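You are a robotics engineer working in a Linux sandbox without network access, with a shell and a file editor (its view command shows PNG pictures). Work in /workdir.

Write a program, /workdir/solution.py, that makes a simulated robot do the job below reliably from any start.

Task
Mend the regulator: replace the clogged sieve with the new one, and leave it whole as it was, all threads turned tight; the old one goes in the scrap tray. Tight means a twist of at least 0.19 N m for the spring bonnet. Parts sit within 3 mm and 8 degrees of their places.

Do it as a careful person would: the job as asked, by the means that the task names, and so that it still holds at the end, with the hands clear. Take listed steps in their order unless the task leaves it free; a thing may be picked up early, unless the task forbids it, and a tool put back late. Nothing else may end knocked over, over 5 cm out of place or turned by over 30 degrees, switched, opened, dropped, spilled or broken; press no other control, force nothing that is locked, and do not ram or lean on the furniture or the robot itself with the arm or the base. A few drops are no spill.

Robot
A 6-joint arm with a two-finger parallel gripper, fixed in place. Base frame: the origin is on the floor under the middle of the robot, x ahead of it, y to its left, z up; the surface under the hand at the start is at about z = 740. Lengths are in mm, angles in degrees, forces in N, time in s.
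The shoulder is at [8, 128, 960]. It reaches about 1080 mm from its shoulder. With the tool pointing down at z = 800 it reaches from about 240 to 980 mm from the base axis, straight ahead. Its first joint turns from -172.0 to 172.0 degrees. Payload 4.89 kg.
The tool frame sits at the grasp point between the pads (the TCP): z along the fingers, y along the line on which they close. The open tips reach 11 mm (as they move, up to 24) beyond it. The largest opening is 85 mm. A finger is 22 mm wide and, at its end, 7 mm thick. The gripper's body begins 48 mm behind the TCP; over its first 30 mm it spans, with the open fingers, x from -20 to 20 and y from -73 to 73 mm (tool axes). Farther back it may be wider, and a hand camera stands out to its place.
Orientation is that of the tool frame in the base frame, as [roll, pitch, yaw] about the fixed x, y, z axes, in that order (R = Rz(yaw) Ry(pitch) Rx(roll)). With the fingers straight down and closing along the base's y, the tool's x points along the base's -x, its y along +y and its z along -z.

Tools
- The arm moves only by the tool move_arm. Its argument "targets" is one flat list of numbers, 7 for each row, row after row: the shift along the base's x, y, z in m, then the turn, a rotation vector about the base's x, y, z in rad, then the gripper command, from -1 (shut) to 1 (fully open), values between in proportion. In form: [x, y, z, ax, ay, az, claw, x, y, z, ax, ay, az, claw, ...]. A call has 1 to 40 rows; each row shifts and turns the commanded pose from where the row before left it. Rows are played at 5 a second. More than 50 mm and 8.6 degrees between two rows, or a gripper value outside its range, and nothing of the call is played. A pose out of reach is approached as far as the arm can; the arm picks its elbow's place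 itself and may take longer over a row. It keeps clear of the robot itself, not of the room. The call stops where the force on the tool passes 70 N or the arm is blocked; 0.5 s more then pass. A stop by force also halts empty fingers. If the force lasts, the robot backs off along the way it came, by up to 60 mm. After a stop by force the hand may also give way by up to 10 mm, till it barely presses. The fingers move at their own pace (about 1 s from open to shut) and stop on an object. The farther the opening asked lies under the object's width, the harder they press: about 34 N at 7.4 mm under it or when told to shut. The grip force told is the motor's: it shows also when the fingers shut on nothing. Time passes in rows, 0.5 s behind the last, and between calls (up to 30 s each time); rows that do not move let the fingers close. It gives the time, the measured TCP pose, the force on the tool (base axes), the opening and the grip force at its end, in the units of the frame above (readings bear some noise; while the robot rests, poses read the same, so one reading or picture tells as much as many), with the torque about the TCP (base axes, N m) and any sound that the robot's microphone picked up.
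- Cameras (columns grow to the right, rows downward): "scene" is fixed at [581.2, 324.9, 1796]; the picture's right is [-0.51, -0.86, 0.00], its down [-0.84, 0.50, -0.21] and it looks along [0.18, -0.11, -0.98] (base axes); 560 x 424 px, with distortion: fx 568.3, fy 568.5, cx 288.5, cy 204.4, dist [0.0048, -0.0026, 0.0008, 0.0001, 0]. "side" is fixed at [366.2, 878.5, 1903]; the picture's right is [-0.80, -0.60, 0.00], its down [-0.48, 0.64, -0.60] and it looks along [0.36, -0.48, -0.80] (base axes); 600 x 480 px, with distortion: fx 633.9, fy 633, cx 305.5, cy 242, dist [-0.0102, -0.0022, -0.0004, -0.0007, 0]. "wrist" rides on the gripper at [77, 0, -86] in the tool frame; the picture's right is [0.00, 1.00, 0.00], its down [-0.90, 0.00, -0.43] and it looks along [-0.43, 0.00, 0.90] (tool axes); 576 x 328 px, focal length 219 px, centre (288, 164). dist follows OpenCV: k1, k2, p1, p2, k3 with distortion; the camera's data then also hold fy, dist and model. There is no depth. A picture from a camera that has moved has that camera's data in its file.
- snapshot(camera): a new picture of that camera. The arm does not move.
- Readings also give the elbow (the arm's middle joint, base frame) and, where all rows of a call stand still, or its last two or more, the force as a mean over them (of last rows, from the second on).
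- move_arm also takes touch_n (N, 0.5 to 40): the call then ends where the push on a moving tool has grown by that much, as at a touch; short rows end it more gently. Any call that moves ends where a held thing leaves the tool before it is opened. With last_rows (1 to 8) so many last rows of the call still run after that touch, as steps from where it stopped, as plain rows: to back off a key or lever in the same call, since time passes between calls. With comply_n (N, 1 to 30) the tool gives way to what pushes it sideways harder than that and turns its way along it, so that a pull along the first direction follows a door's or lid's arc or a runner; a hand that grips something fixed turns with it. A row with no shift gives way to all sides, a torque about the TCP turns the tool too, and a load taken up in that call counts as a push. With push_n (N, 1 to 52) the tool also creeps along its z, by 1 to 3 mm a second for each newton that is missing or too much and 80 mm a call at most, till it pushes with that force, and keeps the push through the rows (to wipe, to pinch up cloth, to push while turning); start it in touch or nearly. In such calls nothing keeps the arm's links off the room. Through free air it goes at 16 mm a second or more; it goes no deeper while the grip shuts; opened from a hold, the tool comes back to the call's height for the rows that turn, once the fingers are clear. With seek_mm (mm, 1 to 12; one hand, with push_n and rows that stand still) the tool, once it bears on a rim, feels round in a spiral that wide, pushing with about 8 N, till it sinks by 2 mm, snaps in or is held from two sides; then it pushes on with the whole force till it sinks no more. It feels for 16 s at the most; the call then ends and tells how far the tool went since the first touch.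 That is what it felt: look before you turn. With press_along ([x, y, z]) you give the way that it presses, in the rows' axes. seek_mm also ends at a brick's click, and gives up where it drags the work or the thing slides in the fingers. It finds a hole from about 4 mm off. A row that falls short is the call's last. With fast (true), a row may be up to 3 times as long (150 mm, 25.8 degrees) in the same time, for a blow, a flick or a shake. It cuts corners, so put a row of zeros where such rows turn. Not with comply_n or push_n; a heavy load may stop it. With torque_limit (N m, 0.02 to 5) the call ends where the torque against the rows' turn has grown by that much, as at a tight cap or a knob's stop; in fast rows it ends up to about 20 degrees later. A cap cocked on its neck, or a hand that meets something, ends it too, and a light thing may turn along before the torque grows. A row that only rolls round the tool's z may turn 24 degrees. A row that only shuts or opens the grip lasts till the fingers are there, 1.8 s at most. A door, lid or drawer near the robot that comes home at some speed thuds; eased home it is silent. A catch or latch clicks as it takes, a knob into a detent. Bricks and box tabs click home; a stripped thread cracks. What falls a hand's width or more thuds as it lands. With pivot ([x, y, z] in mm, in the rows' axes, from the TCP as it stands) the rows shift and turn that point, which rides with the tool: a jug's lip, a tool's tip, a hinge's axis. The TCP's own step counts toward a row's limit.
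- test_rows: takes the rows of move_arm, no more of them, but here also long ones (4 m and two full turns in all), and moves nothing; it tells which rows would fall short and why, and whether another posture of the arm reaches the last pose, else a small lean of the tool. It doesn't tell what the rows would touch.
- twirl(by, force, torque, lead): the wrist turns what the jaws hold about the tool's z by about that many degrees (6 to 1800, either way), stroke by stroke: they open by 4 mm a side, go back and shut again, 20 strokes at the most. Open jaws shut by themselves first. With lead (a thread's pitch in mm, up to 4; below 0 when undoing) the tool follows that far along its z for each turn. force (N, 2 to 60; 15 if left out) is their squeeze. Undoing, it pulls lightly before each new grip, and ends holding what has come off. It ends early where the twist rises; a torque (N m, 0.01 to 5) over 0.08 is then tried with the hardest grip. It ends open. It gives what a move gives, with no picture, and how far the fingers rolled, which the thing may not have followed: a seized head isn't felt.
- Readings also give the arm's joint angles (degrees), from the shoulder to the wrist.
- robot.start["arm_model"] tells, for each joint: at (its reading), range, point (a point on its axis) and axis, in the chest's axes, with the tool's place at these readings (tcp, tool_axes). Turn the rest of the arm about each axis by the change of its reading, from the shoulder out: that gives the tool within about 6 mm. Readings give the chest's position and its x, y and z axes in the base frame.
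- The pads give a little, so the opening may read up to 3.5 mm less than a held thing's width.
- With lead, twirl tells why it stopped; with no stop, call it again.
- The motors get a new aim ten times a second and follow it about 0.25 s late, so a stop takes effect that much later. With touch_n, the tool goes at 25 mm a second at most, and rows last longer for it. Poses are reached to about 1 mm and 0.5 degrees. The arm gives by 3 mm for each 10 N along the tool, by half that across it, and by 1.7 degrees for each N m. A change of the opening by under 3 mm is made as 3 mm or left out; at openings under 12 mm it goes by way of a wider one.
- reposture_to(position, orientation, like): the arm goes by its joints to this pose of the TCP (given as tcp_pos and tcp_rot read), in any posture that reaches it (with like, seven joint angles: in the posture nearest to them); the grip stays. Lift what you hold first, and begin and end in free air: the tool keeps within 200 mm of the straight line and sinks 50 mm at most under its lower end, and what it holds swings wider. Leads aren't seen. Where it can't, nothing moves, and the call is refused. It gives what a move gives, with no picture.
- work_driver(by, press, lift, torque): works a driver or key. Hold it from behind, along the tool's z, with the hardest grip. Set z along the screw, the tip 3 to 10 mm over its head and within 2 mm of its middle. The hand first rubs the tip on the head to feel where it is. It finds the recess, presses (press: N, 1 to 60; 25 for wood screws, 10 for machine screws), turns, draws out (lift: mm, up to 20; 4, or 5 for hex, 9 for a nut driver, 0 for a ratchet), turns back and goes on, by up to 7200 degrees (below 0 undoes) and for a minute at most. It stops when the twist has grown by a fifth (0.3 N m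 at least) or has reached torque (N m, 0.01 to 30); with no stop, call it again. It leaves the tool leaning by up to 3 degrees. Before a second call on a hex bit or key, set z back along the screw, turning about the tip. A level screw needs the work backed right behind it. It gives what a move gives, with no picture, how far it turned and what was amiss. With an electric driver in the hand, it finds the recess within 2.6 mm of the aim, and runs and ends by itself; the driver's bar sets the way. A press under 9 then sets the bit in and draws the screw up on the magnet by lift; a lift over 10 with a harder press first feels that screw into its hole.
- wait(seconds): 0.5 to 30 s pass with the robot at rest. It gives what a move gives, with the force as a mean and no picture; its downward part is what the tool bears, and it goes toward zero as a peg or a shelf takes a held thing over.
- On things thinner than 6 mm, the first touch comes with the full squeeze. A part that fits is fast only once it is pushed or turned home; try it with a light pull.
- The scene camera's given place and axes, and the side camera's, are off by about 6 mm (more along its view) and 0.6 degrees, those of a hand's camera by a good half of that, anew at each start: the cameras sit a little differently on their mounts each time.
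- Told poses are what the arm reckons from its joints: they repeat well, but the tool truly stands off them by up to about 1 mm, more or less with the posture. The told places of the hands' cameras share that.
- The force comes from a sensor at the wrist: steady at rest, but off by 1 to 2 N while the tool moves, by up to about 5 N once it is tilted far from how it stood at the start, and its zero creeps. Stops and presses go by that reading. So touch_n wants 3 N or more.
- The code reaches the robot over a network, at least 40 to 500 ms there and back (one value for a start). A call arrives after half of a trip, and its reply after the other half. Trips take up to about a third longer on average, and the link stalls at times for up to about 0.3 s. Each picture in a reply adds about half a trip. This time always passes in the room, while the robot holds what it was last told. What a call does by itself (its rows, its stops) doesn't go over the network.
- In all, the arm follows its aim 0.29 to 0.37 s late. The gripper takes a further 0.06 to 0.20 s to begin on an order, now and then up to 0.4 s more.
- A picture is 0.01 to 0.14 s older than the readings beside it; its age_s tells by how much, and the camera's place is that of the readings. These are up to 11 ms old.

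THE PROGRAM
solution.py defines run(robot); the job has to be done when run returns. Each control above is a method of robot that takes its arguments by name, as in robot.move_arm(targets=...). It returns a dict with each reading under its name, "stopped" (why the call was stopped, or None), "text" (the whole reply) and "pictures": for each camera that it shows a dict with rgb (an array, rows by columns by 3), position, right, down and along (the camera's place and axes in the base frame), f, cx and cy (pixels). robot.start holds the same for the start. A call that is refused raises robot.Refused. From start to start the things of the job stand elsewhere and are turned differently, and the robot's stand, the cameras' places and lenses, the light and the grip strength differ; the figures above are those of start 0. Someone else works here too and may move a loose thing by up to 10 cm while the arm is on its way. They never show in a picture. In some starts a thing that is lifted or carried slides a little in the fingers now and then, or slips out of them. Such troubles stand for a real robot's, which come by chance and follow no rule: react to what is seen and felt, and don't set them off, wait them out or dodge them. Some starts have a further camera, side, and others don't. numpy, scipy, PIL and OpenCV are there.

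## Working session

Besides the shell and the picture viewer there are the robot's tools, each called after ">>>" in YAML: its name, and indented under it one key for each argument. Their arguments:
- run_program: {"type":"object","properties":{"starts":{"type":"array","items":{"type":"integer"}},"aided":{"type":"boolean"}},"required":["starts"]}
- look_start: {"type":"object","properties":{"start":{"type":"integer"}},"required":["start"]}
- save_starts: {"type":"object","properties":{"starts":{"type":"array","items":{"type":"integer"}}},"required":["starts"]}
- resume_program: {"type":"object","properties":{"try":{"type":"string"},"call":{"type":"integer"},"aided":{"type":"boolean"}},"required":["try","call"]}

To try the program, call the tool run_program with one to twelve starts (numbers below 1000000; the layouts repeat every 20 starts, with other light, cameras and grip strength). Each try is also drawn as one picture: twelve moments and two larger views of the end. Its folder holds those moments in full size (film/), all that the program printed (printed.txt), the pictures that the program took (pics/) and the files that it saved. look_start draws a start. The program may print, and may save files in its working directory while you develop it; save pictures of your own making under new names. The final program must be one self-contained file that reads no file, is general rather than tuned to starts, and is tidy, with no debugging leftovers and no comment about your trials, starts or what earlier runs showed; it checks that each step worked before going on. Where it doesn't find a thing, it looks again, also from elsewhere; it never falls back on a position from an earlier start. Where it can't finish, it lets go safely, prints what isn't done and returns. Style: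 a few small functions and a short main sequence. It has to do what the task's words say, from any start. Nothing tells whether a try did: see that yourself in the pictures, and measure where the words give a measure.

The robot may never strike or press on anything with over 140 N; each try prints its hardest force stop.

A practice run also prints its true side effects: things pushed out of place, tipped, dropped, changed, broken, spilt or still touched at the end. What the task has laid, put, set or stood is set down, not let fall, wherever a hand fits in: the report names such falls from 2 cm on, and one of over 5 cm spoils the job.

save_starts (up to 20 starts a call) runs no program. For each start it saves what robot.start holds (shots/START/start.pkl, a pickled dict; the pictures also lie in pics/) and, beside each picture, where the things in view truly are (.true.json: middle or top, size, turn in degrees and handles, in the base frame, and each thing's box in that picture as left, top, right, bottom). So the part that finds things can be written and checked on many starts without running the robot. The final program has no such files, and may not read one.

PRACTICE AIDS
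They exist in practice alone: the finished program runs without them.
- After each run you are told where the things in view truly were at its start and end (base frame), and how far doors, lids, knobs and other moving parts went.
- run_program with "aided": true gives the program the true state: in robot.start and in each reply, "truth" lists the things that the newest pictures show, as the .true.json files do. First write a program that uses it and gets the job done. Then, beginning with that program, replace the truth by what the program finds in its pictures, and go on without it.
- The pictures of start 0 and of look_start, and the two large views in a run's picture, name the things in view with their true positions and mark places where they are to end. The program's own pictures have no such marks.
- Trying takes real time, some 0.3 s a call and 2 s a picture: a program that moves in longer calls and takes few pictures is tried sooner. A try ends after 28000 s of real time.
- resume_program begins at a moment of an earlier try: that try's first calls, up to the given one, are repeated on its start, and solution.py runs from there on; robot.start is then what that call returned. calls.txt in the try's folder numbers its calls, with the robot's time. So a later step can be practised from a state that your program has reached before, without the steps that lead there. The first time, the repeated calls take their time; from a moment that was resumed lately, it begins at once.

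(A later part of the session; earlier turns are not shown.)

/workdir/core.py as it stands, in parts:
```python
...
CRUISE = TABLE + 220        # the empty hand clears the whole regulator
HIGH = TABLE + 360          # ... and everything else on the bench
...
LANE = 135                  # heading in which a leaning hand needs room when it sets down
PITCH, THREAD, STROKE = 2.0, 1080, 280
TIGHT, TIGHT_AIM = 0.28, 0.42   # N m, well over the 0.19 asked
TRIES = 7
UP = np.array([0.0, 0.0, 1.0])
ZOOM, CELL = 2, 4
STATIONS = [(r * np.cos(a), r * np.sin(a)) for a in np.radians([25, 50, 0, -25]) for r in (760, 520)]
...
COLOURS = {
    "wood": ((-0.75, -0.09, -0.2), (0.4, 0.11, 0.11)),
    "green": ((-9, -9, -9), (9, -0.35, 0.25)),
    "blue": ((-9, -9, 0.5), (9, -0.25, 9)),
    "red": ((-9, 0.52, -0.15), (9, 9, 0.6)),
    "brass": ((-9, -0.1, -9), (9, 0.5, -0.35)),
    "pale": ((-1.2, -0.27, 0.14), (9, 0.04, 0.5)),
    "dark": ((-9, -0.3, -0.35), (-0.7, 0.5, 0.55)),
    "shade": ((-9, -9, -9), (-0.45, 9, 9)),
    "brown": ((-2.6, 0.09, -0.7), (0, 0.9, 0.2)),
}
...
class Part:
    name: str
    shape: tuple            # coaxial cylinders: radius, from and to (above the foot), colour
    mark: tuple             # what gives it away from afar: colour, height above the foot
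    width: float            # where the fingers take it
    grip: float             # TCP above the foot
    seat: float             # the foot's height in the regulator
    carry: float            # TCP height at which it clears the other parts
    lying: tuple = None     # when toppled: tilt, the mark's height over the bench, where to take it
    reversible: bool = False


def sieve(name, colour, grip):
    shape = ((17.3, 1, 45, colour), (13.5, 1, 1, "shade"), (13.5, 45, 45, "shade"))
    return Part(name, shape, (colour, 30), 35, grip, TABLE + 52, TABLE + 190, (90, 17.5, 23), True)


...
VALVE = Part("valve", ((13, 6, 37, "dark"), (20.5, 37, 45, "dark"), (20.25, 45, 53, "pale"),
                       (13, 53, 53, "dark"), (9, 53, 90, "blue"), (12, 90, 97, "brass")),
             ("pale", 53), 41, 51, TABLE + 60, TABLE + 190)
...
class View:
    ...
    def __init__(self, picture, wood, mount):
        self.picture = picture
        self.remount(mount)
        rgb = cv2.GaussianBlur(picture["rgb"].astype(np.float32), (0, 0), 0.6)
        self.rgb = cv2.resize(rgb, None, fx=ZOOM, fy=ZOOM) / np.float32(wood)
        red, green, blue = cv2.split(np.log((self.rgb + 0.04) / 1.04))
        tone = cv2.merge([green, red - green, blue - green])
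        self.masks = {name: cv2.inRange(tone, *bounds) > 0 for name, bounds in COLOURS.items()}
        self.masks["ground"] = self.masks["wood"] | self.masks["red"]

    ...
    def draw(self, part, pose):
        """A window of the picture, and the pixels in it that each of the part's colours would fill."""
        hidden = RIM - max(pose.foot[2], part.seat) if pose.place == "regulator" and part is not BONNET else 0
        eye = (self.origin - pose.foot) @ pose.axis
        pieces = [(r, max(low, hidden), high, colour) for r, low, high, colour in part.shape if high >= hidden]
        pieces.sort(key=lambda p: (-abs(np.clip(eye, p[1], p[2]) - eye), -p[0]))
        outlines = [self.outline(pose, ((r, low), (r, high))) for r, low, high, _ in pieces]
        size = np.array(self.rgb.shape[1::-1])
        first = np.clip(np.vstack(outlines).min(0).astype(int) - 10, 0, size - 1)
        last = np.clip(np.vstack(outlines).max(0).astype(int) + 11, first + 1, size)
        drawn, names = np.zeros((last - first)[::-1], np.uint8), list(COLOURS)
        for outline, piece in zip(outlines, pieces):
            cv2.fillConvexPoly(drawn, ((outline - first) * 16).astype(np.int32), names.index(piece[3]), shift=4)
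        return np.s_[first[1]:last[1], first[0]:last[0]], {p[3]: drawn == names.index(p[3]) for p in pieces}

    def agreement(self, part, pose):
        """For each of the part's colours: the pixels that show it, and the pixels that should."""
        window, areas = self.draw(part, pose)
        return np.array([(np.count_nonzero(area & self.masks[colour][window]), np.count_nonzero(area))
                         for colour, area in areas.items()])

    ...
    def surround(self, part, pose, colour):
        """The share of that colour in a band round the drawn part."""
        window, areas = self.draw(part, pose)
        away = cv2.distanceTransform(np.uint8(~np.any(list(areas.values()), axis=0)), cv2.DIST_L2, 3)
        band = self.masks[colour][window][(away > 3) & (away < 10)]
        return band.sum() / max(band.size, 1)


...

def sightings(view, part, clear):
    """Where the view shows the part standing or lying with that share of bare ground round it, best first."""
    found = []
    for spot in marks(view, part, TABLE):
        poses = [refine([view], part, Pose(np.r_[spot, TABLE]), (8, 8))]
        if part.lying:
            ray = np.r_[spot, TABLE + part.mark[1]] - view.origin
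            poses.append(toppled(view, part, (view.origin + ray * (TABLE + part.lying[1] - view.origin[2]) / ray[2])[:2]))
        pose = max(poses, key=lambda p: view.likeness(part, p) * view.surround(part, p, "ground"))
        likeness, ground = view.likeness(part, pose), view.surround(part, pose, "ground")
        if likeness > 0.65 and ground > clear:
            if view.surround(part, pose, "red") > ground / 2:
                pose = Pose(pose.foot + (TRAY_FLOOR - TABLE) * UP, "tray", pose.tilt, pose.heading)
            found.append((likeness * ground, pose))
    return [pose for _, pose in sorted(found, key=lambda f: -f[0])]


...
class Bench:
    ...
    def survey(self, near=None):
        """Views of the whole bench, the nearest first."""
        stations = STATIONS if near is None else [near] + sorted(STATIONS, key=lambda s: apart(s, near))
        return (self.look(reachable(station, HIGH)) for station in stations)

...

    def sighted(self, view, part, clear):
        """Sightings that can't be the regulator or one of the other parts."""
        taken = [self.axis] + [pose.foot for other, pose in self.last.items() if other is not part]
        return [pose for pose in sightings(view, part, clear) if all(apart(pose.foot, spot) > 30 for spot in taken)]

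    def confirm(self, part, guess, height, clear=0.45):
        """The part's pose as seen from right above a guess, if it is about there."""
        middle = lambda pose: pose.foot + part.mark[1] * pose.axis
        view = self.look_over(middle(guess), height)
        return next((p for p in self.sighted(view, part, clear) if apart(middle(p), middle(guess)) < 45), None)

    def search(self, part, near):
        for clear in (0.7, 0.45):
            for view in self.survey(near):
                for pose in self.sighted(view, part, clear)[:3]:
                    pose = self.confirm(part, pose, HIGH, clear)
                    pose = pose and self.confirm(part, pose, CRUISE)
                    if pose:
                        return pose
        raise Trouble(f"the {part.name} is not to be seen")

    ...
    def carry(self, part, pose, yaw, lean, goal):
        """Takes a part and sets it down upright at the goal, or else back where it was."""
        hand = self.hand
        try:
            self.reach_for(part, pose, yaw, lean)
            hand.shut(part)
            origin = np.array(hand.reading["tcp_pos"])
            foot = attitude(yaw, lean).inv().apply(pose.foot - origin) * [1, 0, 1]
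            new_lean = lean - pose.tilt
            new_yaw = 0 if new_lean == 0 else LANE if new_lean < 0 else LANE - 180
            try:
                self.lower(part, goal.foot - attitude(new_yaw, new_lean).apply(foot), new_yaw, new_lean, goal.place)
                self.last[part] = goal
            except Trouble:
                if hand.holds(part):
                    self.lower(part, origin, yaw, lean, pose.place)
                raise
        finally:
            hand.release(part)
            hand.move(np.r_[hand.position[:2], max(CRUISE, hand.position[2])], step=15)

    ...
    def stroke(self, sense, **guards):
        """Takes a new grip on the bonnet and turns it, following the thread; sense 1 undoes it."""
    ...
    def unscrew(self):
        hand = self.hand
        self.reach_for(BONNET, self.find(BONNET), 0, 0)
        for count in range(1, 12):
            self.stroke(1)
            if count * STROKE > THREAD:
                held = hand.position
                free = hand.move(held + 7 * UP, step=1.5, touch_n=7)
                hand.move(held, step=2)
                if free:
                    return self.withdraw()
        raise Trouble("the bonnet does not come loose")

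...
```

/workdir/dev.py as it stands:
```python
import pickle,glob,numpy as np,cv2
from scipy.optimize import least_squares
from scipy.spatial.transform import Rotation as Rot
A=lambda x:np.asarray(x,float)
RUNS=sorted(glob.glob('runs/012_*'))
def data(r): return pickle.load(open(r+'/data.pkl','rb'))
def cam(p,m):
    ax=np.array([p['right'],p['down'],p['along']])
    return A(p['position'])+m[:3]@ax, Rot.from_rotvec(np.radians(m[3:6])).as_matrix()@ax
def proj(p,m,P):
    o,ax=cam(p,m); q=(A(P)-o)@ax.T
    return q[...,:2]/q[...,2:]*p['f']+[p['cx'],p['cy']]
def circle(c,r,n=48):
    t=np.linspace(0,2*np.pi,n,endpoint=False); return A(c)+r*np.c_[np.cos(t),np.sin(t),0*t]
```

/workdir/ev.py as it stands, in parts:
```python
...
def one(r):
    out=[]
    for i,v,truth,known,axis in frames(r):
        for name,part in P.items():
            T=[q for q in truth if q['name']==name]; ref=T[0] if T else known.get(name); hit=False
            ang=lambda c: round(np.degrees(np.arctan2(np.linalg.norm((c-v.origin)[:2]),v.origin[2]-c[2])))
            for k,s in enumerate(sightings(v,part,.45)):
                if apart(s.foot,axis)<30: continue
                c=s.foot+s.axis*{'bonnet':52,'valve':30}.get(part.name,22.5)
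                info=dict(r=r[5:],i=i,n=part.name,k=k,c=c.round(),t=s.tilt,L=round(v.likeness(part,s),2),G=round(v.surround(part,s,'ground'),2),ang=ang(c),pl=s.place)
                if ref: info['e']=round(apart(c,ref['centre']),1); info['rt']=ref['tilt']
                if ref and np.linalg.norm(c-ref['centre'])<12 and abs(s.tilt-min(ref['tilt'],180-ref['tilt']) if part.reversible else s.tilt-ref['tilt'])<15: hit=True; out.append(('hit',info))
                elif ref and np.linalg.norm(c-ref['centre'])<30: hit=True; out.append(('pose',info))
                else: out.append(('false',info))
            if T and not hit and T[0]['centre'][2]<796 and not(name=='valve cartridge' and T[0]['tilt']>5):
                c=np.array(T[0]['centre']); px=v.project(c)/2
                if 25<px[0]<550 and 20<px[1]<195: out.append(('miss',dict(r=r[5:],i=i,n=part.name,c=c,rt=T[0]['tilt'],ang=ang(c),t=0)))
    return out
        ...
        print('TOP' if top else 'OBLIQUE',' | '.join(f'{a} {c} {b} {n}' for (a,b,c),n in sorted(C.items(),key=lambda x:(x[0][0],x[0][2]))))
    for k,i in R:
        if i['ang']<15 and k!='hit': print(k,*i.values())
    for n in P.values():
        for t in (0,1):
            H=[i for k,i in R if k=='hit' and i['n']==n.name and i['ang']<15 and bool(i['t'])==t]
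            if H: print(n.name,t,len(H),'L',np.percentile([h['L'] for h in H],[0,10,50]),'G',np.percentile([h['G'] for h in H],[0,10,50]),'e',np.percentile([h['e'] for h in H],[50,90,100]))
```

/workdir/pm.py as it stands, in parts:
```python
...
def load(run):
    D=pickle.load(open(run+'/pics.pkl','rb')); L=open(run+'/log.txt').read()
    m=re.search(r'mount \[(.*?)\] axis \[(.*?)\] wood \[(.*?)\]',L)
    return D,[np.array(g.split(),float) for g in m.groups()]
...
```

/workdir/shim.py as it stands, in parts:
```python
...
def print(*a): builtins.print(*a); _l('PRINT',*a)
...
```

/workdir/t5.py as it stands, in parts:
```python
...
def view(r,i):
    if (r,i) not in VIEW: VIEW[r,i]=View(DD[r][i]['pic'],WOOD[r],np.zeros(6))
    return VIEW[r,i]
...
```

View /workdir/v/a.png

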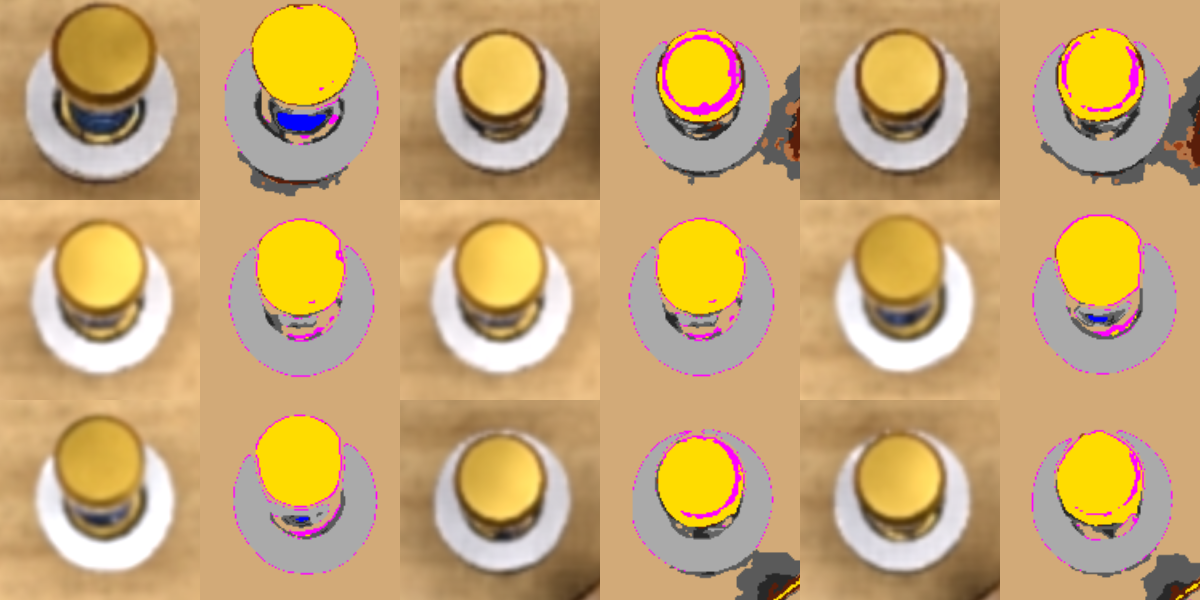

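```bash
cd /workdir && python3 - <<'EOF'
s=open('core.py').read()
def rep(a,b):
    global s
    assert a in s,a
    s=s.replace(a,b)
rep('''    "shade": ((-9, -9, -9), (-0.45, 9, 9)),\n''','')
rep('''    "blue": ((-9, -9, 0.5), (9, -0.25, 9)),\n''','')
rep('"brass": ((-9, -0.1, -9)','"brass": ((-9, -0.2, -9)')
rep('''        self.masks["ground"] = self.masks["wood"] | self.masks["red"]''','''        self.masks.update(ground=self.masks["wood"] | self.masks["red"], shade=red < -0.7)''')
rep('''(13, 53, 53, "dark"), (9, 53, 90, "blue"), (12, 90, 97, "brass")),''','''(13, 53, 53, None), (9, 53, 90, None), (12, 90, 97, "brass")),''')
rep('''# coaxial cylinders: radius, from and to (above the foot), colour''','''# coaxial cylinders: radius, from and to (above the foot), colour if plain''')
rep('''drawn, names = np.zeros((last - first)[::-1], np.uint8), list(COLOURS)''','''drawn, names = np.full((last - first)[::-1], 255, np.uint8), [None, *self.masks]''')
rep('''                         for colour, area in areas.items()])''','''                         for colour, area in areas.items() if colour])''')
rep('''def sightings(view, part, clear):
    """Where the view shows the part standing or lying with that share of bare ground round it, best first."""''','''def sightings(view, part):
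    """Where the view shows the part standing or lying by itself, best first."""''')
rep('''        if likeness > 0.65 and ground > clear:''','''        if likeness > 0.65 and ground > 0.4 and view.surround(part, pose, part.mark[0]) < OWN:''')
rep('TRIES = 7\n','TRIES = 7\nOWN = 1\n')
open('core.py','w').write(s)
s=open('ev.py').read()
rep('sightings(v,part,.45)','sightings(v,part)')
rep("ang=ang(c),pl=s.place)","O=round(v.surround(part,s,part.mark[0]),2),ang=ang(c),pl=s.place)")
rep("""    for k,i in R:
        if i['ang']<15 and k!='hit': print(k,*i.values())
""","""    for k,i in [(k,i) for k,i in R if i['ang']<15 and k!='hit' and not (k=='false' and i['O']>.33)][:30]: print(k,*i.values())
""")
rep("'e',np.perc","'O',np.percentile([h['O'] for h in H],[50,90,100]),'e',np.perc")
open('ev.py','w').write(s)
EOF
time python3 ev.py 'runs/014*'; python3 - <<'EOF'
import pickle,numpy as np
R=pickle.load(open('/workdir/ev.pkl','rb'))
for n in('new sieve','clogged sieve','valve','bonnet'):
  for k in('hit','false'):
    for t in(0,1):
      x=[(i['O'],i['G'],i['L']) for q,i in R if q==k and i['n']==n and bool(i['t'])==t]
      if x: print(n,k,t,len(x),*['%s %s'%(a,np.percentile(b,[0,5,50,95,100]).round(2)) for a,b in zip('OGL',np.array(x).T)])
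EOF
```

```text
TOP bonnet lying miss 2 | bonnet lying hit 15 | bonnet up hit 26 | clogged sieve lying hit 15 | clogged sieve lying pose 2 | clogged sieve up hit 25 | new sieve lying false 61 | new sieve lying hit 10 | new sieve up false 2 | new sieve up hit 16 | valve up hit 40 | valve up miss 1
OBLIQUE bonnet lying pose 2 | bonnet lying miss 6 | bonnet lying hit 5 | bonnet up miss 8 | bonnet up hit 37 | bonnet up false 1 | clogged sieve lying false 55 | clogged sieve lying hit 104 | clogged sieve lying pose 7 | clogged sieve lying miss 4 | clogged sieve up false 13 | clogged sieve up hit 6 | clogged sieve up pose 15 | new sieve lying false 454 | new sieve lying hit 34 | new sieve lying pose 3 | new sieve lying miss 2 | new sieve up hit 105 | new sieve up false 45 | new sieve up pose 14 | new sieve up miss 2 | valve lying pose 1 | valve up hit 37 | valve up miss 7 | valve up false 8
false 012_start20 1 new sieve 1 [746. 364. 758.] 90 0.87 0.53 0.17 13 bench 162.2 0
false 012_start20 8 new sieve 1 [748. 368. 758.] 90 0.85 0.53 0.15 3 bench 157.3 0
false 012_start20 8 new sieve 2 [811. 367. 758.] 90 0.68 0.53 0.12 10 bench 127.3 0
miss 012_start20 32 bonnet [717.  29. 784.] 123 4 0
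miss 012_start20 39 bonnet [717.  29. 784.] 123 9 0
false 012_start21 1 new sieve 1 [697. 365. 758.] 90 0.85 0.54 0.14 13 bench 360.9 0
false 012_start21 8 new sieve 1 [699. 518. 758.] 90 0.85 0.53 0.15 3 bench 209.6 0
false 012_start21 33 new sieve 1 [697. 520. 758.] 90 0.78 0.53 0.14 14 bench 207.9 0
false 012_start21 38 new sieve 0 [556.   1. 762.] 0.0 0.7 0.44 0.15 14 bench 745.2 0
false 012_start22 1 new sieve 2 [648. 316. 758.] 90 0.86 0.54 0.15 13 bench 251.0 0
false 012_start22 1 new sieve 3 [647. 465. 758.] 90 0.87 0.52 0.17 13 bench 103.3 0
false 012_start22 8 new sieve 1 [650. 469. 758.] 90 0.87 0.53 0.15 2 bench 99.4 0
false 012_start23 1 new sieve 1 [648. 363. 758.] 90 0.86 0.53 0.16 13 bench 133.5 0
false 012_start23 1 new sieve 3 [648. 219. 758.] 90 0.85 0.43 0.26 13 bench 246.2 0
false 012_start23 8 new sieve 0 [650. 368. 758.] 90 0.84 0.54 0.14 3 bench 132.7 0
false 012_start23 8 new sieve 1 [714. 366. 758.] 90 0.66 0.47 0.18 10 bench 190.4 0
false 012_start23 48 new sieve 0 [714. 209. 758.] 90 0.83 0.5 0.2 14 bench 418.0 90
false 012_start25 1 new sieve 1 [695. 315. 758.] 90 0.86 0.54 0.15 13 bench 309.3 0
false 012_start25 1 new sieve 2 [697. 463. 758.] 90 0.86 0.53 0.15 13 bench 162.0 0
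false 012_start25 8 new sieve 1 [699. 467. 758.] 90 0.86 0.54 0.15 3 bench 157.2 0
false 012_start26 1 new sieve 0 [647. 364. 758.] 90 0.88 0.53 0.17 13 bench 201.8 0
false 012_start26 8 new sieve 0 [649. 368. 758.] 90 0.83 0.54 0.15 4 bench 205.8 0
false 012_start26 8 new sieve 1 [710. 367. 758.] 90 0.68 0.51 0.12 9 bench 257.8 0
pose 012_start26 41 clogged sieve 1 [514. 216. 758.] 90 0.7 0.58 0.17 8 bench 17.5 90
pose 012_start26 45 clogged sieve 2 [513. 216. 758.] 90 0.68 0.44 0.24 10 bench 17.3 90
false 012_start28 1 new sieve 0 [747. 265. 758.] 90 0.89 0.53 0.15 13 bench 465.1 0
false 012_start28 1 new sieve 1 [747. 412. 758.] 90 0.86 0.53 0.17 13 bench 332.9 0
false 012_start28 8 new sieve 0 [749. 418. 758.] 90 0.84 0.54 0.15 4 bench 329.2 0
false 012_start31 1 new sieve 1 [646. 315. 758.] 90 0.87 0.53 0.16 13 bench 152.6 0
false 012_start31 1 new sieve 2 [647. 463. 758.] 90 0.85 0.51 0.15 14 bench 147.5 0
bonnet 0 26 L [0.89 0.93 0.96] G [0.83 0.88 0.93] O [0. 0. 0.] e [1.15 1.65 2.1 ]
bonnet 1 15 L [0.79 0.95 0.98] G [0.47  0.586 0.76 ] O [0.03  0.098 0.11 ] e [1.9  4.82 6.7 ]
valve 0 40 L [0.76 0.79 0.87] G [0.82  0.884 0.96 ] O [0.015 0.061 0.09 ] e [1.2  1.62 2.2 ]
clogged sieve 0 25 L [0.93 0.95 0.97] G [0.91 0.92 0.98] O [0.02 0.12 0.14] e [0.9  2.08 2.7 ]
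clogged sieve 1 15 L [0.7   0.738 0.78 ] G [0.85 0.88 0.96] O [0.04  0.138 0.16 ] e [1.   1.94 2.4 ]
new sieve 0 16 L [0.87  0.94  0.975] G [0.89 0.91 0.97] O [0.015 0.06  0.08 ] e [1.  1.4 2. ]
new sieve 1 10 L [0.98 0.98 0.98] G [0.82  0.937 0.97 ] O [0.005 0.02  0.02 ] e [1.6  2.61 2.7 ]
new sieve hit 0 121 O [0.   0.   0.   0.04 0.13] G [0.79 0.89 0.99 1.   1.  ] L [0.74 0.84 0.93 0.99 1.  ]
new sieve hit 1 44 O [0.   0.   0.02 0.33 0.36] G [0.6  0.61 0.83 0.99 1.  ] L [0.81 0.82 0.98 1.   1.  ]
new sieve false 0 47 O [0.   0.07 0.14 0.27 0.38] G [0.41 0.42 0.48 0.68 0.83] L [0.65 0.67 0.75 0.95 0.98]
new sieve false 1 515 O [0.   0.09 0.16 0.42 0.58] G [0.4  0.43 0.5  0.55 0.8 ] L [0.65 0.67 0.84 0.98 1.  ]
clogged sieve hit 0 31 O [0.   0.   0.01 0.12 0.14] G [0.44 0.68 0.98 1.   1.  ] L [0.73 0.8  0.97 1.   1.  ]
clogged sieve hit 1 119 O [0.   0.   0.1  0.3  0.46] G [0.49 0.59 0.87 1.   1.  ] L [0.65 0.7  0.79 0.89 0.92]
clogged sieve false 0 13 O [0.07 0.08 0.19 0.31 0.31] G [0.41 0.41 0.61 0.79 0.81] L [0.66 0.67 0.72 0.81 0.85]
clogged sieve false 1 55 O [0.02 0.06 0.19 0.41 0.52] G [0.38 0.42 0.55 0.93 0.98] L [0.63 0.66 0.81 0.94 0.94]
valve hit 0 77 O [0.   0.   0.01 0.07 0.14] G [0.59 0.72 0.94 0.99 0.99] L [0.7  0.79 0.88 0.91 0.93]
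valve false 0 8 O [0.01 0.03 0.12 0.52 0.54] G [0.44 0.46 0.52 0.8  0.86] L [0.65 0.65 0.7  0.91 0.97]
bonnet hit 0 63 O [0.   0.   0.   0.07 0.09] G [0.72 0.76 0.9  0.99 1.  ] L [0.89 0.93 0.97 0.99 0.99]
bonnet hit 1 20 O [0.01 0.01 0.03 0.11 0.11] G [0.47 0.48 0.75 0.88 0.88] L [0.79 0.93 0.98 0.99 0.99]
bonnet false 0 1 O [0.15 0.15 0.15 0.15 0.15] G [0.41 0.41 0.41 0.41 0.41] L [0.98 0.98 0.98 0.98 0.98]
real	3m20.557s
user	5m46.947s
sys	0m0.711s
```

```bash
cd /workdir && python3 - <<'EOF'
s=open('core.py').read()
def rep(a,b):
    global s
    assert a in s,a
    s=s.replace(a,b)
rep('OWN = 1\n','')
rep('''        if likeness > 0.65 and ground > 0.4 and view.surround(part, pose, part.mark[0]) < OWN:''','''        if likeness > 0.65 and ground > part.room:''')
rep('''    reversible: bool = False
''','''    reversible: bool = False
    room: float = 0.45      # share of bare ground round it that tells it from fixed things
''')
rep('(90, 17.5, 23), True)','(90, 17.5, 23), True, 0.6)')
rep('''    def sighted(self, view, part, clear):''','''    def sighted(self, view, part):''')
rep('sightings(view, part, clear) if','sightings(view, part) if')
rep('def confirm(self, part, guess, height, clear=0.45):','def confirm(self, part, guess, height):')
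rep('self.sighted(view, part, clear) if apart','self.sighted(view, part) if apart')
rep('''        for clear in (0.7, 0.45):
            for view in self.survey(near):
                for pose in self.sighted(view, part, clear)[:3]:
                    pose = self.confirm(part, pose, HIGH, clear)
                    pose = pose and self.confirm(part, pose, CRUISE)
                    if pose:
                        return pose
''','''        for _ in range(2):
            for view in self.survey(near):
                for pose in self.sighted(view, part)[:3]:
                    pose = self.confirm(part, pose, HIGH)
                    pose = pose and self.confirm(part, pose, CRUISE)
                    if pose:
                        return pose
''')
rep('2.0, 1080, 280','2.0, 1080, 288')
rep('new_yaw = 0 if new_lean == 0 else','new_yaw = yaw if new_lean == 0 else')
rep('''        for count in range(1, 12):
            self.stroke(1)
            if count * STROKE > THREAD:''','''        for count in range(1, 11):
            self.stroke(1)
            if count * STROKE % 360 == 0:''')
open('core.py','w').write(s)
EOF
cat core.py shim.py > solution.py; python3 -c "
import pickle; s=pickle.load(open('shots/0/start.pkl','rb')); print([j['range'] for j in s['arm_model']['joints']] if 'joints' in s['arm_model'] else s['arm_model'])"
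```

```text
{'at': [21.94, 0.47, 0.0, 83.76, 84.27, 90.01, 22.0], 'range': [[-170.0, 170.0], [-95.0, 112.0], [0.0, 0.0], [2.0, 164.0], [-66.0, 273.0], [-170.0, 170.0], [-175.0, 175.0]], 'point': [[60.0, 0.0, 0.0], [8.4, 128.0, 0.0], [8.4, 128.0, 0.0], [60.6, 7.8, 425.0], [422.4, 153.6, 464.4], [374.9, 271.3, 464.4], [467.7, 308.7, 364.5]], 'axis': [[0.0, 0.0, 1.0], [-0.3737, 0.9275, 0.0], [0.0, 0.0, 0.0], [-0.3737, 0.9275, 0.0], [0.3737, -0.9275, 0.0], [-0.9275, -0.3737, -0.0008], [0.0008, 0.0002, -1.0]], 'slides': [False, False, False, False, False, False, False], 'tcp': [467.9, 308.8, 222.4], 'tool_axes': [[-1.0, 0.001, -0.0008], [0.001, 1.0, 0.0002], [0.0008, 0.0002, -1.0]]}
```

>>> run_program:
  starts: [40,43,44,45,46,47,48,49,50,52,55,58]
  aided: true

```text
start 40: the program ran to its end; ended at 508 s after 238 calls; force stops 0; side effects: none; picture: runs/015_start40/film.png
truly, at the start (base frame, mm): new sieve middle [849.0, 489.0, 762.0], turned -90.0 degrees; spring bonnet middle [780.0, 290.0, 865.0], turned -90.0 degrees; scrap top [750.0, 10.0, 744.0], turned -90.0 degrees
truly, at the end (base frame, mm): new sieve middle [780.0, 290.0, 814.0], turned -163.0 degrees; spring bonnet middle [780.0, 290.0, 865.0], turned -90.0 degrees; clogged sieve middle [752.0, 11.0, 766.0], turned -90.0 degrees; scrap top [750.0, 10.0, 744.0], turned -90.0 degrees; scrap tray middle [750.0, 10.0, 755.0], turned -90.0 degrees; yellow parts bin middle [1070.0, -190.0, 770.0], turned -90.0 degrees
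The regulator is mended.

start 43: the program ran to its end; ended at 466 s after 228 calls; force stops 0; side effects: none; picture: runs/015_start43/film.png
truly, at the start (base frame, mm): new sieve middle [539.0, 440.0, 762.0], turned -80.0 degrees; spring bonnet middle [680.0, 290.0, 865.0], turned -90.0 degrees; scrap top [650.0, 10.0, 744.0], turned -90.0 degrees; scrap tray middle [650.0, 10.0, 755.0], turned -90.0 degrees
truly, at the end (base frame, mm): new sieve middle [680.0, 290.0, 814.0], turned -82.0 degrees; spring bonnet middle [680.0, 290.0, 865.0], turned -100.0 degrees; clogged sieve middle [652.0, 10.0, 766.0], turned -89.0 degrees; scrap top [650.0, 10.0, 744.0], turned -90.0 degrees; scrap tray middle [650.0, 10.0, 755.0], turned -90.0 degrees; yellow parts bin middle [970.0, -190.0, 770.0], turned -90.0 degrees; regulator leaflet middle [919.0, 371.0, 873.0], turned -102.0 degrees
The regulator is mended.

start 44: the program ran to its end; ended at 483 s after 224 calls; force stops 0; side effects: none; picture: runs/015_start44/film.png
truly, at the start (base frame, mm): new sieve middle [688.0, 526.0, 762.0], turned -65.0 degrees; spring bonnet middle [730.0, 390.0, 865.0], turned -90.0 degrees; scrap top [700.0, 110.0, 744.0], turned -90.0 degrees
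truly, at the end (base frame, mm): new sieve middle [730.0, 390.0, 814.0], turned -66.0 degrees; spring bonnet middle [730.0, 390.0, 865.0], turned -91.0 degrees; clogged sieve middle [702.0, 108.0, 766.0], turned -90.0 degrees; scrap top [700.0, 110.0, 744.0], turned -90.0 degrees; scrap tray middle [700.0, 110.0, 755.0], turned -90.0 degrees; regulator leaflet middle [947.0, 415.0, 873.0], turned -103.0 degrees; yellow parts bin middle [1020.0, -90.0, 770.0], turned -90.0 degrees
The regulator is mended.

start 45: the program ran to its end; ended at 383 s after 172 calls; force stops 0; side effects: none; picture: runs/015_start45/film.png
truly, at the start (base frame, mm): new sieve middle [712.0, 624.0, 762.0], turned 141.0 degrees; spring bonnet middle [730.0, 390.0, 865.0], turned -90.0 degrees; scrap top [700.0, 110.0, 744.0], turned -90.0 degrees
truly, at the end (base frame, mm): new sieve middle [712.0, 624.0, 762.0], turned 141.0 degrees; valve cartridge middle [587.0, 504.0, 770.0], turned -90.0 degrees; slip ring middle [587.0, 504.0, 789.0], turned -90.0 degrees; spring plate middle [587.0, 504.0, 828.0], turned -90.0 degrees; spring bonnet middle [590.0, 388.0, 792.0], turned -90.0 degrees; clogged sieve middle [730.0, 390.0, 814.0], turned -90.0 degrees; scrap top [700.0, 110.0, 744.0], turned -90.0 degrees
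Stopped: the valve is not to be seen. Not done: lift out the valve, scrap the clogged sieve, put in the new sieve, put back the valve, put on the bonnet, screw the bonnet tight, see that the clogged sieve is in the tray.

start 46: the program ran to its end; ended at 463 s after 222 calls; force stops 0; side effects: none; picture: runs/015_start46/film.png
truly, at the start (base frame, mm): new sieve middle [483.0, 246.0, 762.0], turned -130.0 degrees; spring bonnet middle [680.0, 290.0, 865.0], turned -90.0 degrees; scrap top [650.0, 10.0, 744.0], turned -90.0 degrees; scrap tray middle [650.0, 10.0, 755.0], turned -90.0 degrees
truly, at the end (base frame, mm): new sieve middle [679.0, 290.0, 814.0], turned -130.0 degrees; spring bonnet middle [680.0, 290.0, 865.0], turned -101.0 degrees; clogged sieve middle [651.0, 13.0, 766.0], turned -90.0 degrees; scrap top [650.0, 10.0, 744.0], turned -90.0 degrees; scrap tray middle [650.0, 10.0, 755.0], turned -90.0 degrees; yellow parts bin middle [970.0, -190.0, 770.0], turned -90.0 degrees; regulator leaflet middle [909.0, 362.0, 873.0], turned -82.0 degrees
The regulator is mended.

start 47: the program ran to its end; ended at 733 s after 315 calls; force stops 0; side effects: none; picture: runs/015_start47/film.png
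truly, at the start (base frame, mm): new sieve middle [766.0, 602.0, 762.0], turned -114.0 degrees; spring bonnet middle [730.0, 290.0, 865.0], turned -90.0 degrees; scrap top [700.0, 10.0, 744.0], turned -90.0 degrees
truly, at the end (base frame, mm): new sieve middle [731.0, 290.0, 814.0], turned 175.0 degrees; valve cartridge middle [731.0, 290.0, 830.0], turned -90.0 degrees; slip ring middle [731.0, 290.0, 849.0], turned -90.0 degrees; valve spring middle [731.0, 290.0, 868.0], turned -90.0 degrees; spring plate middle [731.0, 290.0, 888.0], turned -90.0 degrees; spring bonnet middle [527.0, 230.0, 766.0], turned 91.0 degrees; clogged sieve middle [701.0, 11.0, 766.0], turned -90.0 degrees; scrap top [700.0, 10.0, 744.0], turned -90.0 degrees; scrap tray middle [700.0, 10.0, 755.0], turned -90.0 degrees
Trying again: the bonnet is no longer where it was
Trying again: stopped in row 10: the held thing left the tool; the commanded pose is now the measured one
Trying again: the arm fell short
Trying again: the arm fell short
Trying again: the arm fell short
Trying again: the arm fell short
Trying again: the arm fell short
Stopped: the bonnet would not go to the regulator. Not done: put on the bonnet, screw the bonnet tight, see that the clogged sieve is in the tray.

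start 48: the program ran to its end; ended at 581 s after 239 calls; force stops 0; side effects: none; picture: runs/015_start48/film.png
truly, at the start (base frame, mm): new sieve middle [573.0, 696.0, 762.0], turned 85.0 degrees; spring bonnet middle [780.0, 340.0, 865.0], turned -90.0 degrees; scrap top [750.0, 60.0, 744.0], turned -90.0 degrees; scrap tray middle [750.0, 60.0, 755.0], turned -90.0 degrees
truly, at the end (base frame, mm): new sieve middle [780.0, 340.0, 814.0], turned -11.0 degrees; spring bonnet middle [780.0, 340.0, 865.0], turned -96.0 degrees; clogged sieve middle [751.0, 59.0, 766.0], turned -90.0 degrees; scrap top [750.0, 60.0, 744.0], turned -90.0 degrees; scrap tray middle [750.0, 60.0, 755.0], turned -90.0 degrees; regulator leaflet middle [1023.0, 337.0, 873.0], turned -77.0 degrees; yellow parts bin middle [1070.0, -140.0, 770.0], turned -90.0 degrees
The regulator is mended.

start 49: the program ran to its end; ended at 487 s after 222 calls; force stops 0; side effects: none; picture: runs/015_start49/film.png
truly, at the start (base frame, mm): new sieve middle [605.0, 608.0, 762.0], turned -44.0 degrees; spring bonnet middle [680.0, 390.0, 865.0], turned -90.0 degrees; scrap top [650.0, 110.0, 744.0], turned -90.0 degrees
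truly, at the end (base frame, mm): new sieve middle [680.0, 390.0, 814.0], turned -47.0 degrees; spring bonnet middle [680.0, 390.0, 865.0], turned -109.0 degrees; clogged sieve middle [653.0, 110.0, 766.0], turned -90.0 degrees; scrap top [650.0, 110.0, 744.0], turned -90.0 degrees; scrap tray middle [650.0, 110.0, 755.0], turned -90.0 degrees; regulator leaflet middle [911.0, 401.0, 873.0], turned -78.0 degrees; yellow parts bin middle [970.0, -90.0, 770.0], turned -90.0 degrees
The regulator is mended.

start 50: the program ran to its end; ended at 557 s after 240 calls; force stops 0; side effects: none; picture: runs/015_start50/film.png
truly, at the start (base frame, mm): new sieve middle [633.0, 781.0, 762.0], turned 168.0 degrees; spring bonnet middle [680.0, 490.0, 865.0], turned -90.0 degrees; scrap top [650.0, 210.0, 744.0], turned -90.0 degrees
truly, at the end (base frame, mm): new sieve middle [681.0, 490.0, 814.0], turned 73.0 degrees; spring bonnet middle [680.0, 490.0, 865.0], turned -93.0 degrees; clogged sieve middle [651.0, 211.0, 766.0], turned -90.0 degrees; scrap top [650.0, 210.0, 744.0], turned -90.0 degrees; scrap tray middle [650.0, 210.0, 755.0], turned -90.0 degrees; regulator leaflet middle [962.0, 481.0, 873.0], turned -70.0 degrees; yellow parts bin middle [970.0, 10.0, 770.0], turned -90.0 degrees
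The regulator is mended.

start 52: the program ran to its end; ended at 325 s after 163 calls; force stops 0; side effects: none; picture: runs/015_start52/film.png
truly, at the start (base frame, mm): new sieve middle [527.0, 650.0, 762.0], turned 115.0 degrees; spring bonnet middle [680.0, 590.0, 865.0], turned -90.0 degrees; scrap top [650.0, 310.0, 744.0], turned -90.0 degrees
truly, at the end (base frame, mm): 
Stopped: the valve is not to be seen. Not done: lift out the valve, scrap the clogged sieve, put in the new sieve, put back the valve, put on the bonnet, screw the bonnet tight, see that the clogged sieve is in the tray.

start 55: the program ran to its end; ended at 538 s after 237 calls; force stops 0; side effects: none; picture: runs/015_start55/film.png
truly, at the start (base frame, mm): new sieve middle [789.0, 584.0, 762.0], turned -143.0 degrees; spring bonnet middle [680.0, 440.0, 865.0], turned -90.0 degrees; scrap top [650.0, 160.0, 744.0], turned -90.0 degrees
truly, at the end (base frame, mm): new sieve middle [680.0, 440.0, 814.0], turned 159.0 degrees; spring bonnet middle [680.0, 440.0, 865.0], turned -94.0 degrees; clogged sieve middle [650.0, 160.0, 766.0], turned -90.0 degrees; scrap top [650.0, 160.0, 744.0], turned -90.0 degrees; scrap tray middle [650.0, 160.0, 755.0], turned -90.0 degrees; yellow parts bin middle [970.0, -40.0, 770.0], turned -90.0 degrees
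The regulator is mended.

start 58: the program ran to its end; ended at 342 s after 156 calls; force stops 0; side effects: none; picture: runs/015_start58/film.png
truly, at the start (base frame, mm): new sieve middle [751.0, 296.0, 762.0], turned 139.0 degrees; spring bonnet middle [680.0, 190.0, 865.0], turned -90.0 degrees; scrap top [650.0, -90.0, 744.0], turned -90.0 degrees; scrap tray middle [650.0, -90.0, 755.0], turned -90.0 degrees
truly, at the end (base frame, mm): new sieve middle [751.0, 296.0, 762.0], turned 139.0 degrees; valve cartridge middle [534.0, 71.0, 770.0], turned -90.0 degrees; slip ring middle [534.0, 71.0, 789.0], turned -90.0 degrees; valve spring middle [534.0, 71.0, 808.0], turned -90.0 degrees; spring plate middle [534.0, 71.0, 828.0], turned -90.0 degrees; spring bonnet middle [540.0, 189.0, 792.0], turned -90.0 degrees; clogged sieve middle [680.0, 190.0, 814.0], turned -90.0 degrees; scrap top [650.0, -90.0, 744.0], turned -90.0 degrees; scrap tray middle [650.0, -90.0, 755.0], turned -90.0 degrees
Stopped: the arm fell short. Not done: lift out the valve, scrap the clogged sieve, put in the new sieve, put back the valve, put on the bonnet, screw the bonnet tight, see that the clogged sieve is in the tray.
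```

```bash
cd /workdir; for s in 45 52 58; do echo == $s; grep -v '  mv' runs/015_start$s/log.txt | sed -n '/seated valve/,$p' | cut -c1-170 | head -9; done; echo == 58; grep -B3 -A3 ' NO ' runs/015_start58/log.txt | tail -9 | cut -c1-200; echo == 47;  sed -n '/reach_for bonnet.*TROUBLE/,$p' runs/015_start47/log.txt | cut -c1-200 | head -36
```

```text
== 45
 197.6 #92 seated valve -> <regulator [729.2 390.7 800. ] t0 h0> L 0.87 pic 22 ERR [-0.8  0.7  0. ] tilt 0
 203.1 #95 free_spot False -> <bench [586. 504. 740.] t0 h0> 
 214.4 #99 reach_for valve <regulator [729.2 390.7 800. ] t0 h0> 0 0 -> None L 0.92 shift [0.2 0.1]
 233.5 #104 lower valve [586.2 504.  790.6] 0 0.00 bench -> None high -0.1 off [0.1 0. ]
 240.7 #108 confirm valve <bench [586. 504. 740.] t0 h0> 960.00 -> None 
 248.8 #113 seated valve -> None 
 265.6 #122 confirm valve <bench [587.  503.8 740. ] t0 h0> 1100.00 -> None 
 274.1 #126 confirm valve <bench [586.2 504.5 740. ] t0 h0> 1100.00 -> None 
 282.6 #130 confirm valve <bench [586.2 503.5 740. ] t0 h0> 1100.00 -> None 
== 52
 182.4 #93 seated valve -> <regulator [678.9 590.4 800. ] t0 h0> L 0.88 pic 22 ERR [-1.1  0.4  0. ] tilt 0
 187.1 #96 free_spot False -> <bench [442. 604. 740.] t0 h0> 
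 197.3 #100 reach_for valve <regulator [678.9 590.4 800. ] t0 h0> 0 0 -> None L 0.73 shift [ 0.1 -0.1]
 215.6 #105 lower valve [441.9 604.  789.5] 0 0.00 bench -> None high 0.1 off [-0.5  1. ]
 222.6 #109 confirm valve <bench [442. 604. 740.] t0 h0> 960.00 -> None 
 229.6 #114 seated valve -> None 
 243.3 #123 confirm valve <bench [440.5 604.8 740. ] t0 h0> 1100.00 -> None 
 254.5 #129 confirm valve <bench [441.5 605.2 740. ] t0 h0> 1100.00 -> None 
 268.3 #135 confirm valve <bench [712.8 514.5 740. ] t0 h0> 1100.00 -> None 
== 58
 198.9 #93 seated valve -> <regulator [679.8 189.4 800. ] t0 h0> L 0.90 pic 22 ERR [-0.2 -0.6  0. ] tilt 0
 204.5 #96 free_spot False -> <bench [534.  72. 740.] t0 h0> 
 215.8 #100 reach_for valve <regulator [679.8 189.4 800. ] t0 h0> 0 0 -> None L 0.70 shift [ 0.7 -0.1]
 235.2 #105 lower valve [533.8  72.  789. ] 0 0.00 bench -> None high 0.0 off [ 0.1 -0.7]
 242.3 #109 confirm valve <bench [534.  72. 740.] t0 h0> 960.00 -> None 
 250.6 #114 seated valve -> None 
 276.0 #127 confirm valve <bench [533.2  71.5 740. ] t0 h0> 1100.00 -> None 
 284.6 #131 confirm valve <bench [534.  71. 740.] t0 h0> 1100.00 -> None 
 294.4 #135 confirm valve <bench [533.2  71.  740. ] t0 h0> 1100.00 -> None 
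== 58
      mv 240.3 ok [533.7, 71.2, 959.3] d [-0.2 -0.1 -0.7] y0 l-0.3 w 60.9 g 0.2 F [0.2, 1.4, -0.4] T 0.0 j7 -8.1  
--
      mv 324.4 ok [468.8, 219.9, 1099.4] d [-2.5  0.1 -0.6] y0 l0.0 w 84.7 g 0.1 F [-0.6, 0.4, -1.1] T 0.0 j7 11.9  
      mv 329.1 ok [757.1, -0.2, 1099.2] d [-2.9 -0.2 -0.8] y0 l0.0 w 84.7 g 0.2 F [0.3, 1.1, -0.5] T 0.01 j7 -10.9  
      mv 333.4 ok [685.5, 321.8, 1099.4] d [-3.3  0.6 -0.6] y0 l0.0 w 84.7 g 0.2 F [0.0, 1.0, -1.3] T 0.0 j7 16.6  
      mv 339.5 NO [467.2, -219.1, 1099.7] d [0. 0. 0.] y-0 l0.3 w 84.7 g 0.1 F [-0.3, 0.8, -0.7] T 0.01 j7 -45.0  
 339.5 #154 search valve [534.  72. 740.] TROUBLE the arm fell short
PRINT Stopped: the arm fell short. Not done: lift out the valve, scrap the clogged sieve, put in the new sieve, put back the valve, put on the bonnet, screw the bonnet tight, see that the clogged siev
      mv 340.9 ok [467.3, -219.0, 1099.8] d [0.1 0.1 0.1] y-0 l0.3 w 54.8 g 0.2 F [-0.3, 1.0, -0.9] T 0.01 j7 -44.9  
== 47
 397.8 #188 reach_for bonnet <bench [587.2 286.8 740. ] t0 h0> 15 0 TROUBLE the bonnet is no longer where it was
      mv 399.1 ok [587.1, 287.1, 812.6] d [-0.1  0.4 -0.4] y15 l0.0 w 55.3 g 0.0 F [-0.2, -0.1, 0.0] T 0.03 j7 0.9  
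      mv 402.1 ok [586.3, 286.8, 960.2] d [-1.   0.1  0.2] y15 l0.0 w 55.3 g 0.1 F [-0.2, 0.0, -0.5] T 0.01 j7 0.9  
PRINT Trying again: the bonnet is no longer where it was
      mv 404.0 ok [636.8, 287.0, 959.5] d [-0.5  0.2 -0.5] y0 l0.0 w 85.0 g 0.0 F [-0.2, 0.3, -0.3] T 0.03 j7 14.6  
 404.0 #192 confirm bonnet <bench [587.2 286.8 740. ] t0 h0> 960.00 -> None 
      mv 407.2 ok [728.6, 289.9, 961.8] d [-0.7  0.2 -0.2] y70 l0.0 w 85.0 g 0.2 F [-0.3, 0.0, -0.3] T 0.02 j7 -57.3  
      mv 409.1 ok [728.3, 290.0, 961.9] d [-1.   0.3 -0.1] y0 l0.0 w 85.0 g 0.2 F [-0.1, -0.3, -0.3] T 0.0 j7 13.0  
 409.1 #196 seated bonnet -> None 
      mv 411.3 ok [728.6, 289.9, 1100.1] d [-0.7  0.2  0.1] y0 l0.0 w 85.0 g 0.1 F [-0.6, -0.2, -0.2] T 0.02 j7 12.8  
      mv 413.3 ok [586.5, 286.7, 1099.7] d [-0.8 -0.1 -0.3] y0 l0.0 w 85.0 g 0.0 F [-0.2, 0.0, -0.1] T 0.02 j7 15.6  
      mv 415.1 ok [583.7, 355.7, 1099.6] d [-0.5  0.7 -0.4] y0 l0.0 w 85.0 g 0.0 F [-0.1, -0.3, -0.2] T 0.01 j7 21.9  
 415.1 #201 confirm bonnet <bench [534.2 355.  740. ] t0 h0> 1100.00 -> <bench [533.5 355.  740. ] t0 h0> L 0.88 pic 49 ERR [-1.5 -2.   0. ] tilt 0
      mv 416.4 ok [582.9, 355.6, 1099.8] d [-0.6  0.6 -0.2] y0 l0.0 w 85.0 g 0.0 F [-0.2, -0.1, 0.1] T 0.01 j7 21.9  
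      mv 418.3 ok [582.9, 355.3, 958.7] d [-0.6  0.3 -1.3] y0 l0.0 w 85.0 g 0.1 F [0.0, 0.4, -0.2] T 0.01 j7 21.8  
 418.3 #204 confirm bonnet <bench [533.5 355.  740. ] t0 h0> 960.00 -> <bench [533.5 355.5 740. ] t0 h0> L 0.94 pic 50 ERR [-1.5 -1.5  0. ] tilt 0
 418.3 #204 search bonnet [587.2 286.8 740. ] -> <bench [533.5 355.5 740. ] t0 h0> L 0.94 pic 50 ERR [-1.5 -1.5  0. ] tilt 0
      mv 420.5 ok [532.6, 355.6, 959.8] d [-0.9  0.1 -0.2] y0 l0.0 w 55.3 g 0.0 F [-0.4, 0.0, 0.0] T 0.03 j7 23.8  
      mv 427.4 ok [533.0, 355.7, 812.4] d [-0.5  0.2 -0.6] y0 l0.0 w 55.3 g 0.1 F [-0.4, 0.3, -0.1] T 0.02 j7 23.7 {'touch_n': 8} 
 427.4 #207 reach_for bonnet <bench [533.5 355.5 740. ] t0 h0> 0 0 -> None L 0.98 shift [-0.6  0.9]
      mv 429.5 ok [533.0, 355.6, 812.5] d [-0.5  0.1 -0.5] y0 l0.0 w 34.6 g 42.4 F [-0.4, -0.1, -0.3] T 0.03 j7 23.7  
      mv 432.1 NO [532.7, 355.7, 941.5] d [0. 0. 0.] y0 l-0.0 w 25.5 g 0.0 F [0.0, 0.0, -0.3] T 0.05 j7 23.7  stopped in row 10: the held thing left the tool; the commanded pose is
 432.1 #209 lower bonnet [728.8 289.7 885.5] 0 0.00 regulator TROUBLE stopped in row 10: the held thing left the tool; the commanded pose is now the measured one
      mv 433.2 ok [532.7, 355.7, 941.6] d [0.  0.  0.1] y0 l-0.0 w 55.6 g 0.1 F [-0.2, 0.1, -0.3] T 0.03 j7 23.7  
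      mv 434.6 ok [532.7, 355.6, 959.7] d [ 0.  -0.1 -0.3] y0 l-0.0 w 55.6 g 0.1 F [-0.1, 0.1, -0.6] T 0.03 j7 23.9  
PRINT Trying again: stopped in row 10: the held thing left the tool; the commanded pose is now the measured one
      mv 436.5 ok [583.1, 355.5, 959.8] d [-0.4  0.  -0.2] y0 l0.0 w 85.0 g 0.1 F [-0.4, 0.3, -0.2] T 0.03 j7 22.0  
 436.5 #213 confirm bonnet <bench [533.5 355.5 740. ] t0 h0> 960.00 -> None 
      mv 439.7 ok [729.3, 289.1, 962.1] d [-0.  -0.6  0.1] y70 l0.0 w 85.0 g 0.0 F [-0.1, 0.1, -0.4] T 0.02 j7 -57.2  
      mv 441.6 ok [729.1, 289.2, 962.1] d [-0.2 -0.5  0.1] y0 l0.0 w 85.0 g 0.1 F [0.2, 0.0, -0.1] T 0.04 j7 12.9  
 441.6 #217 seated bonnet -> None 
      mv 443.9 ok [728.9, 289.2, 1099.7] d [-0.4 -0.5 -0.3] y0 l0.0 w 85.0 g 0.0 F [-0.2, 0.0, -0.7] T 0.04 j7 12.7  
      mv 446.2 ok [533.6, 355.2, 1099.8] d [ 0.1 -0.3 -0.2] y0 l0.0 w 85.0 g 0.1 F [0.1, 0.0, 0.0] T 0.03 j7 23.7  
      mv 448.5 ok [583.1, 185.1, 1099.3] d [-0.2  0.2 -0.7] y0 l0.0 w 85.0 g 0.0 F [-0.1, 0.6, 0.2] T 0.05 j7 5.3  
 448.5 #222 confirm bonnet <bench [532.8 281.  779.5] t104 h270> 1100.00 -> <bench [532.6 279.9 779.5] t104 h271> L 0.90 pic 56 ERR [-1.4 50.9 52.5] tilt 104
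      mv 449.9 ok [583.4, 183.6, 1099.2] d [-0.2 -0.3 -0.8] y0 l0.0 w 85.0 g 0.1 F [-0.3, 0.3, -0.1] T 0.03 j7 5.2  
```

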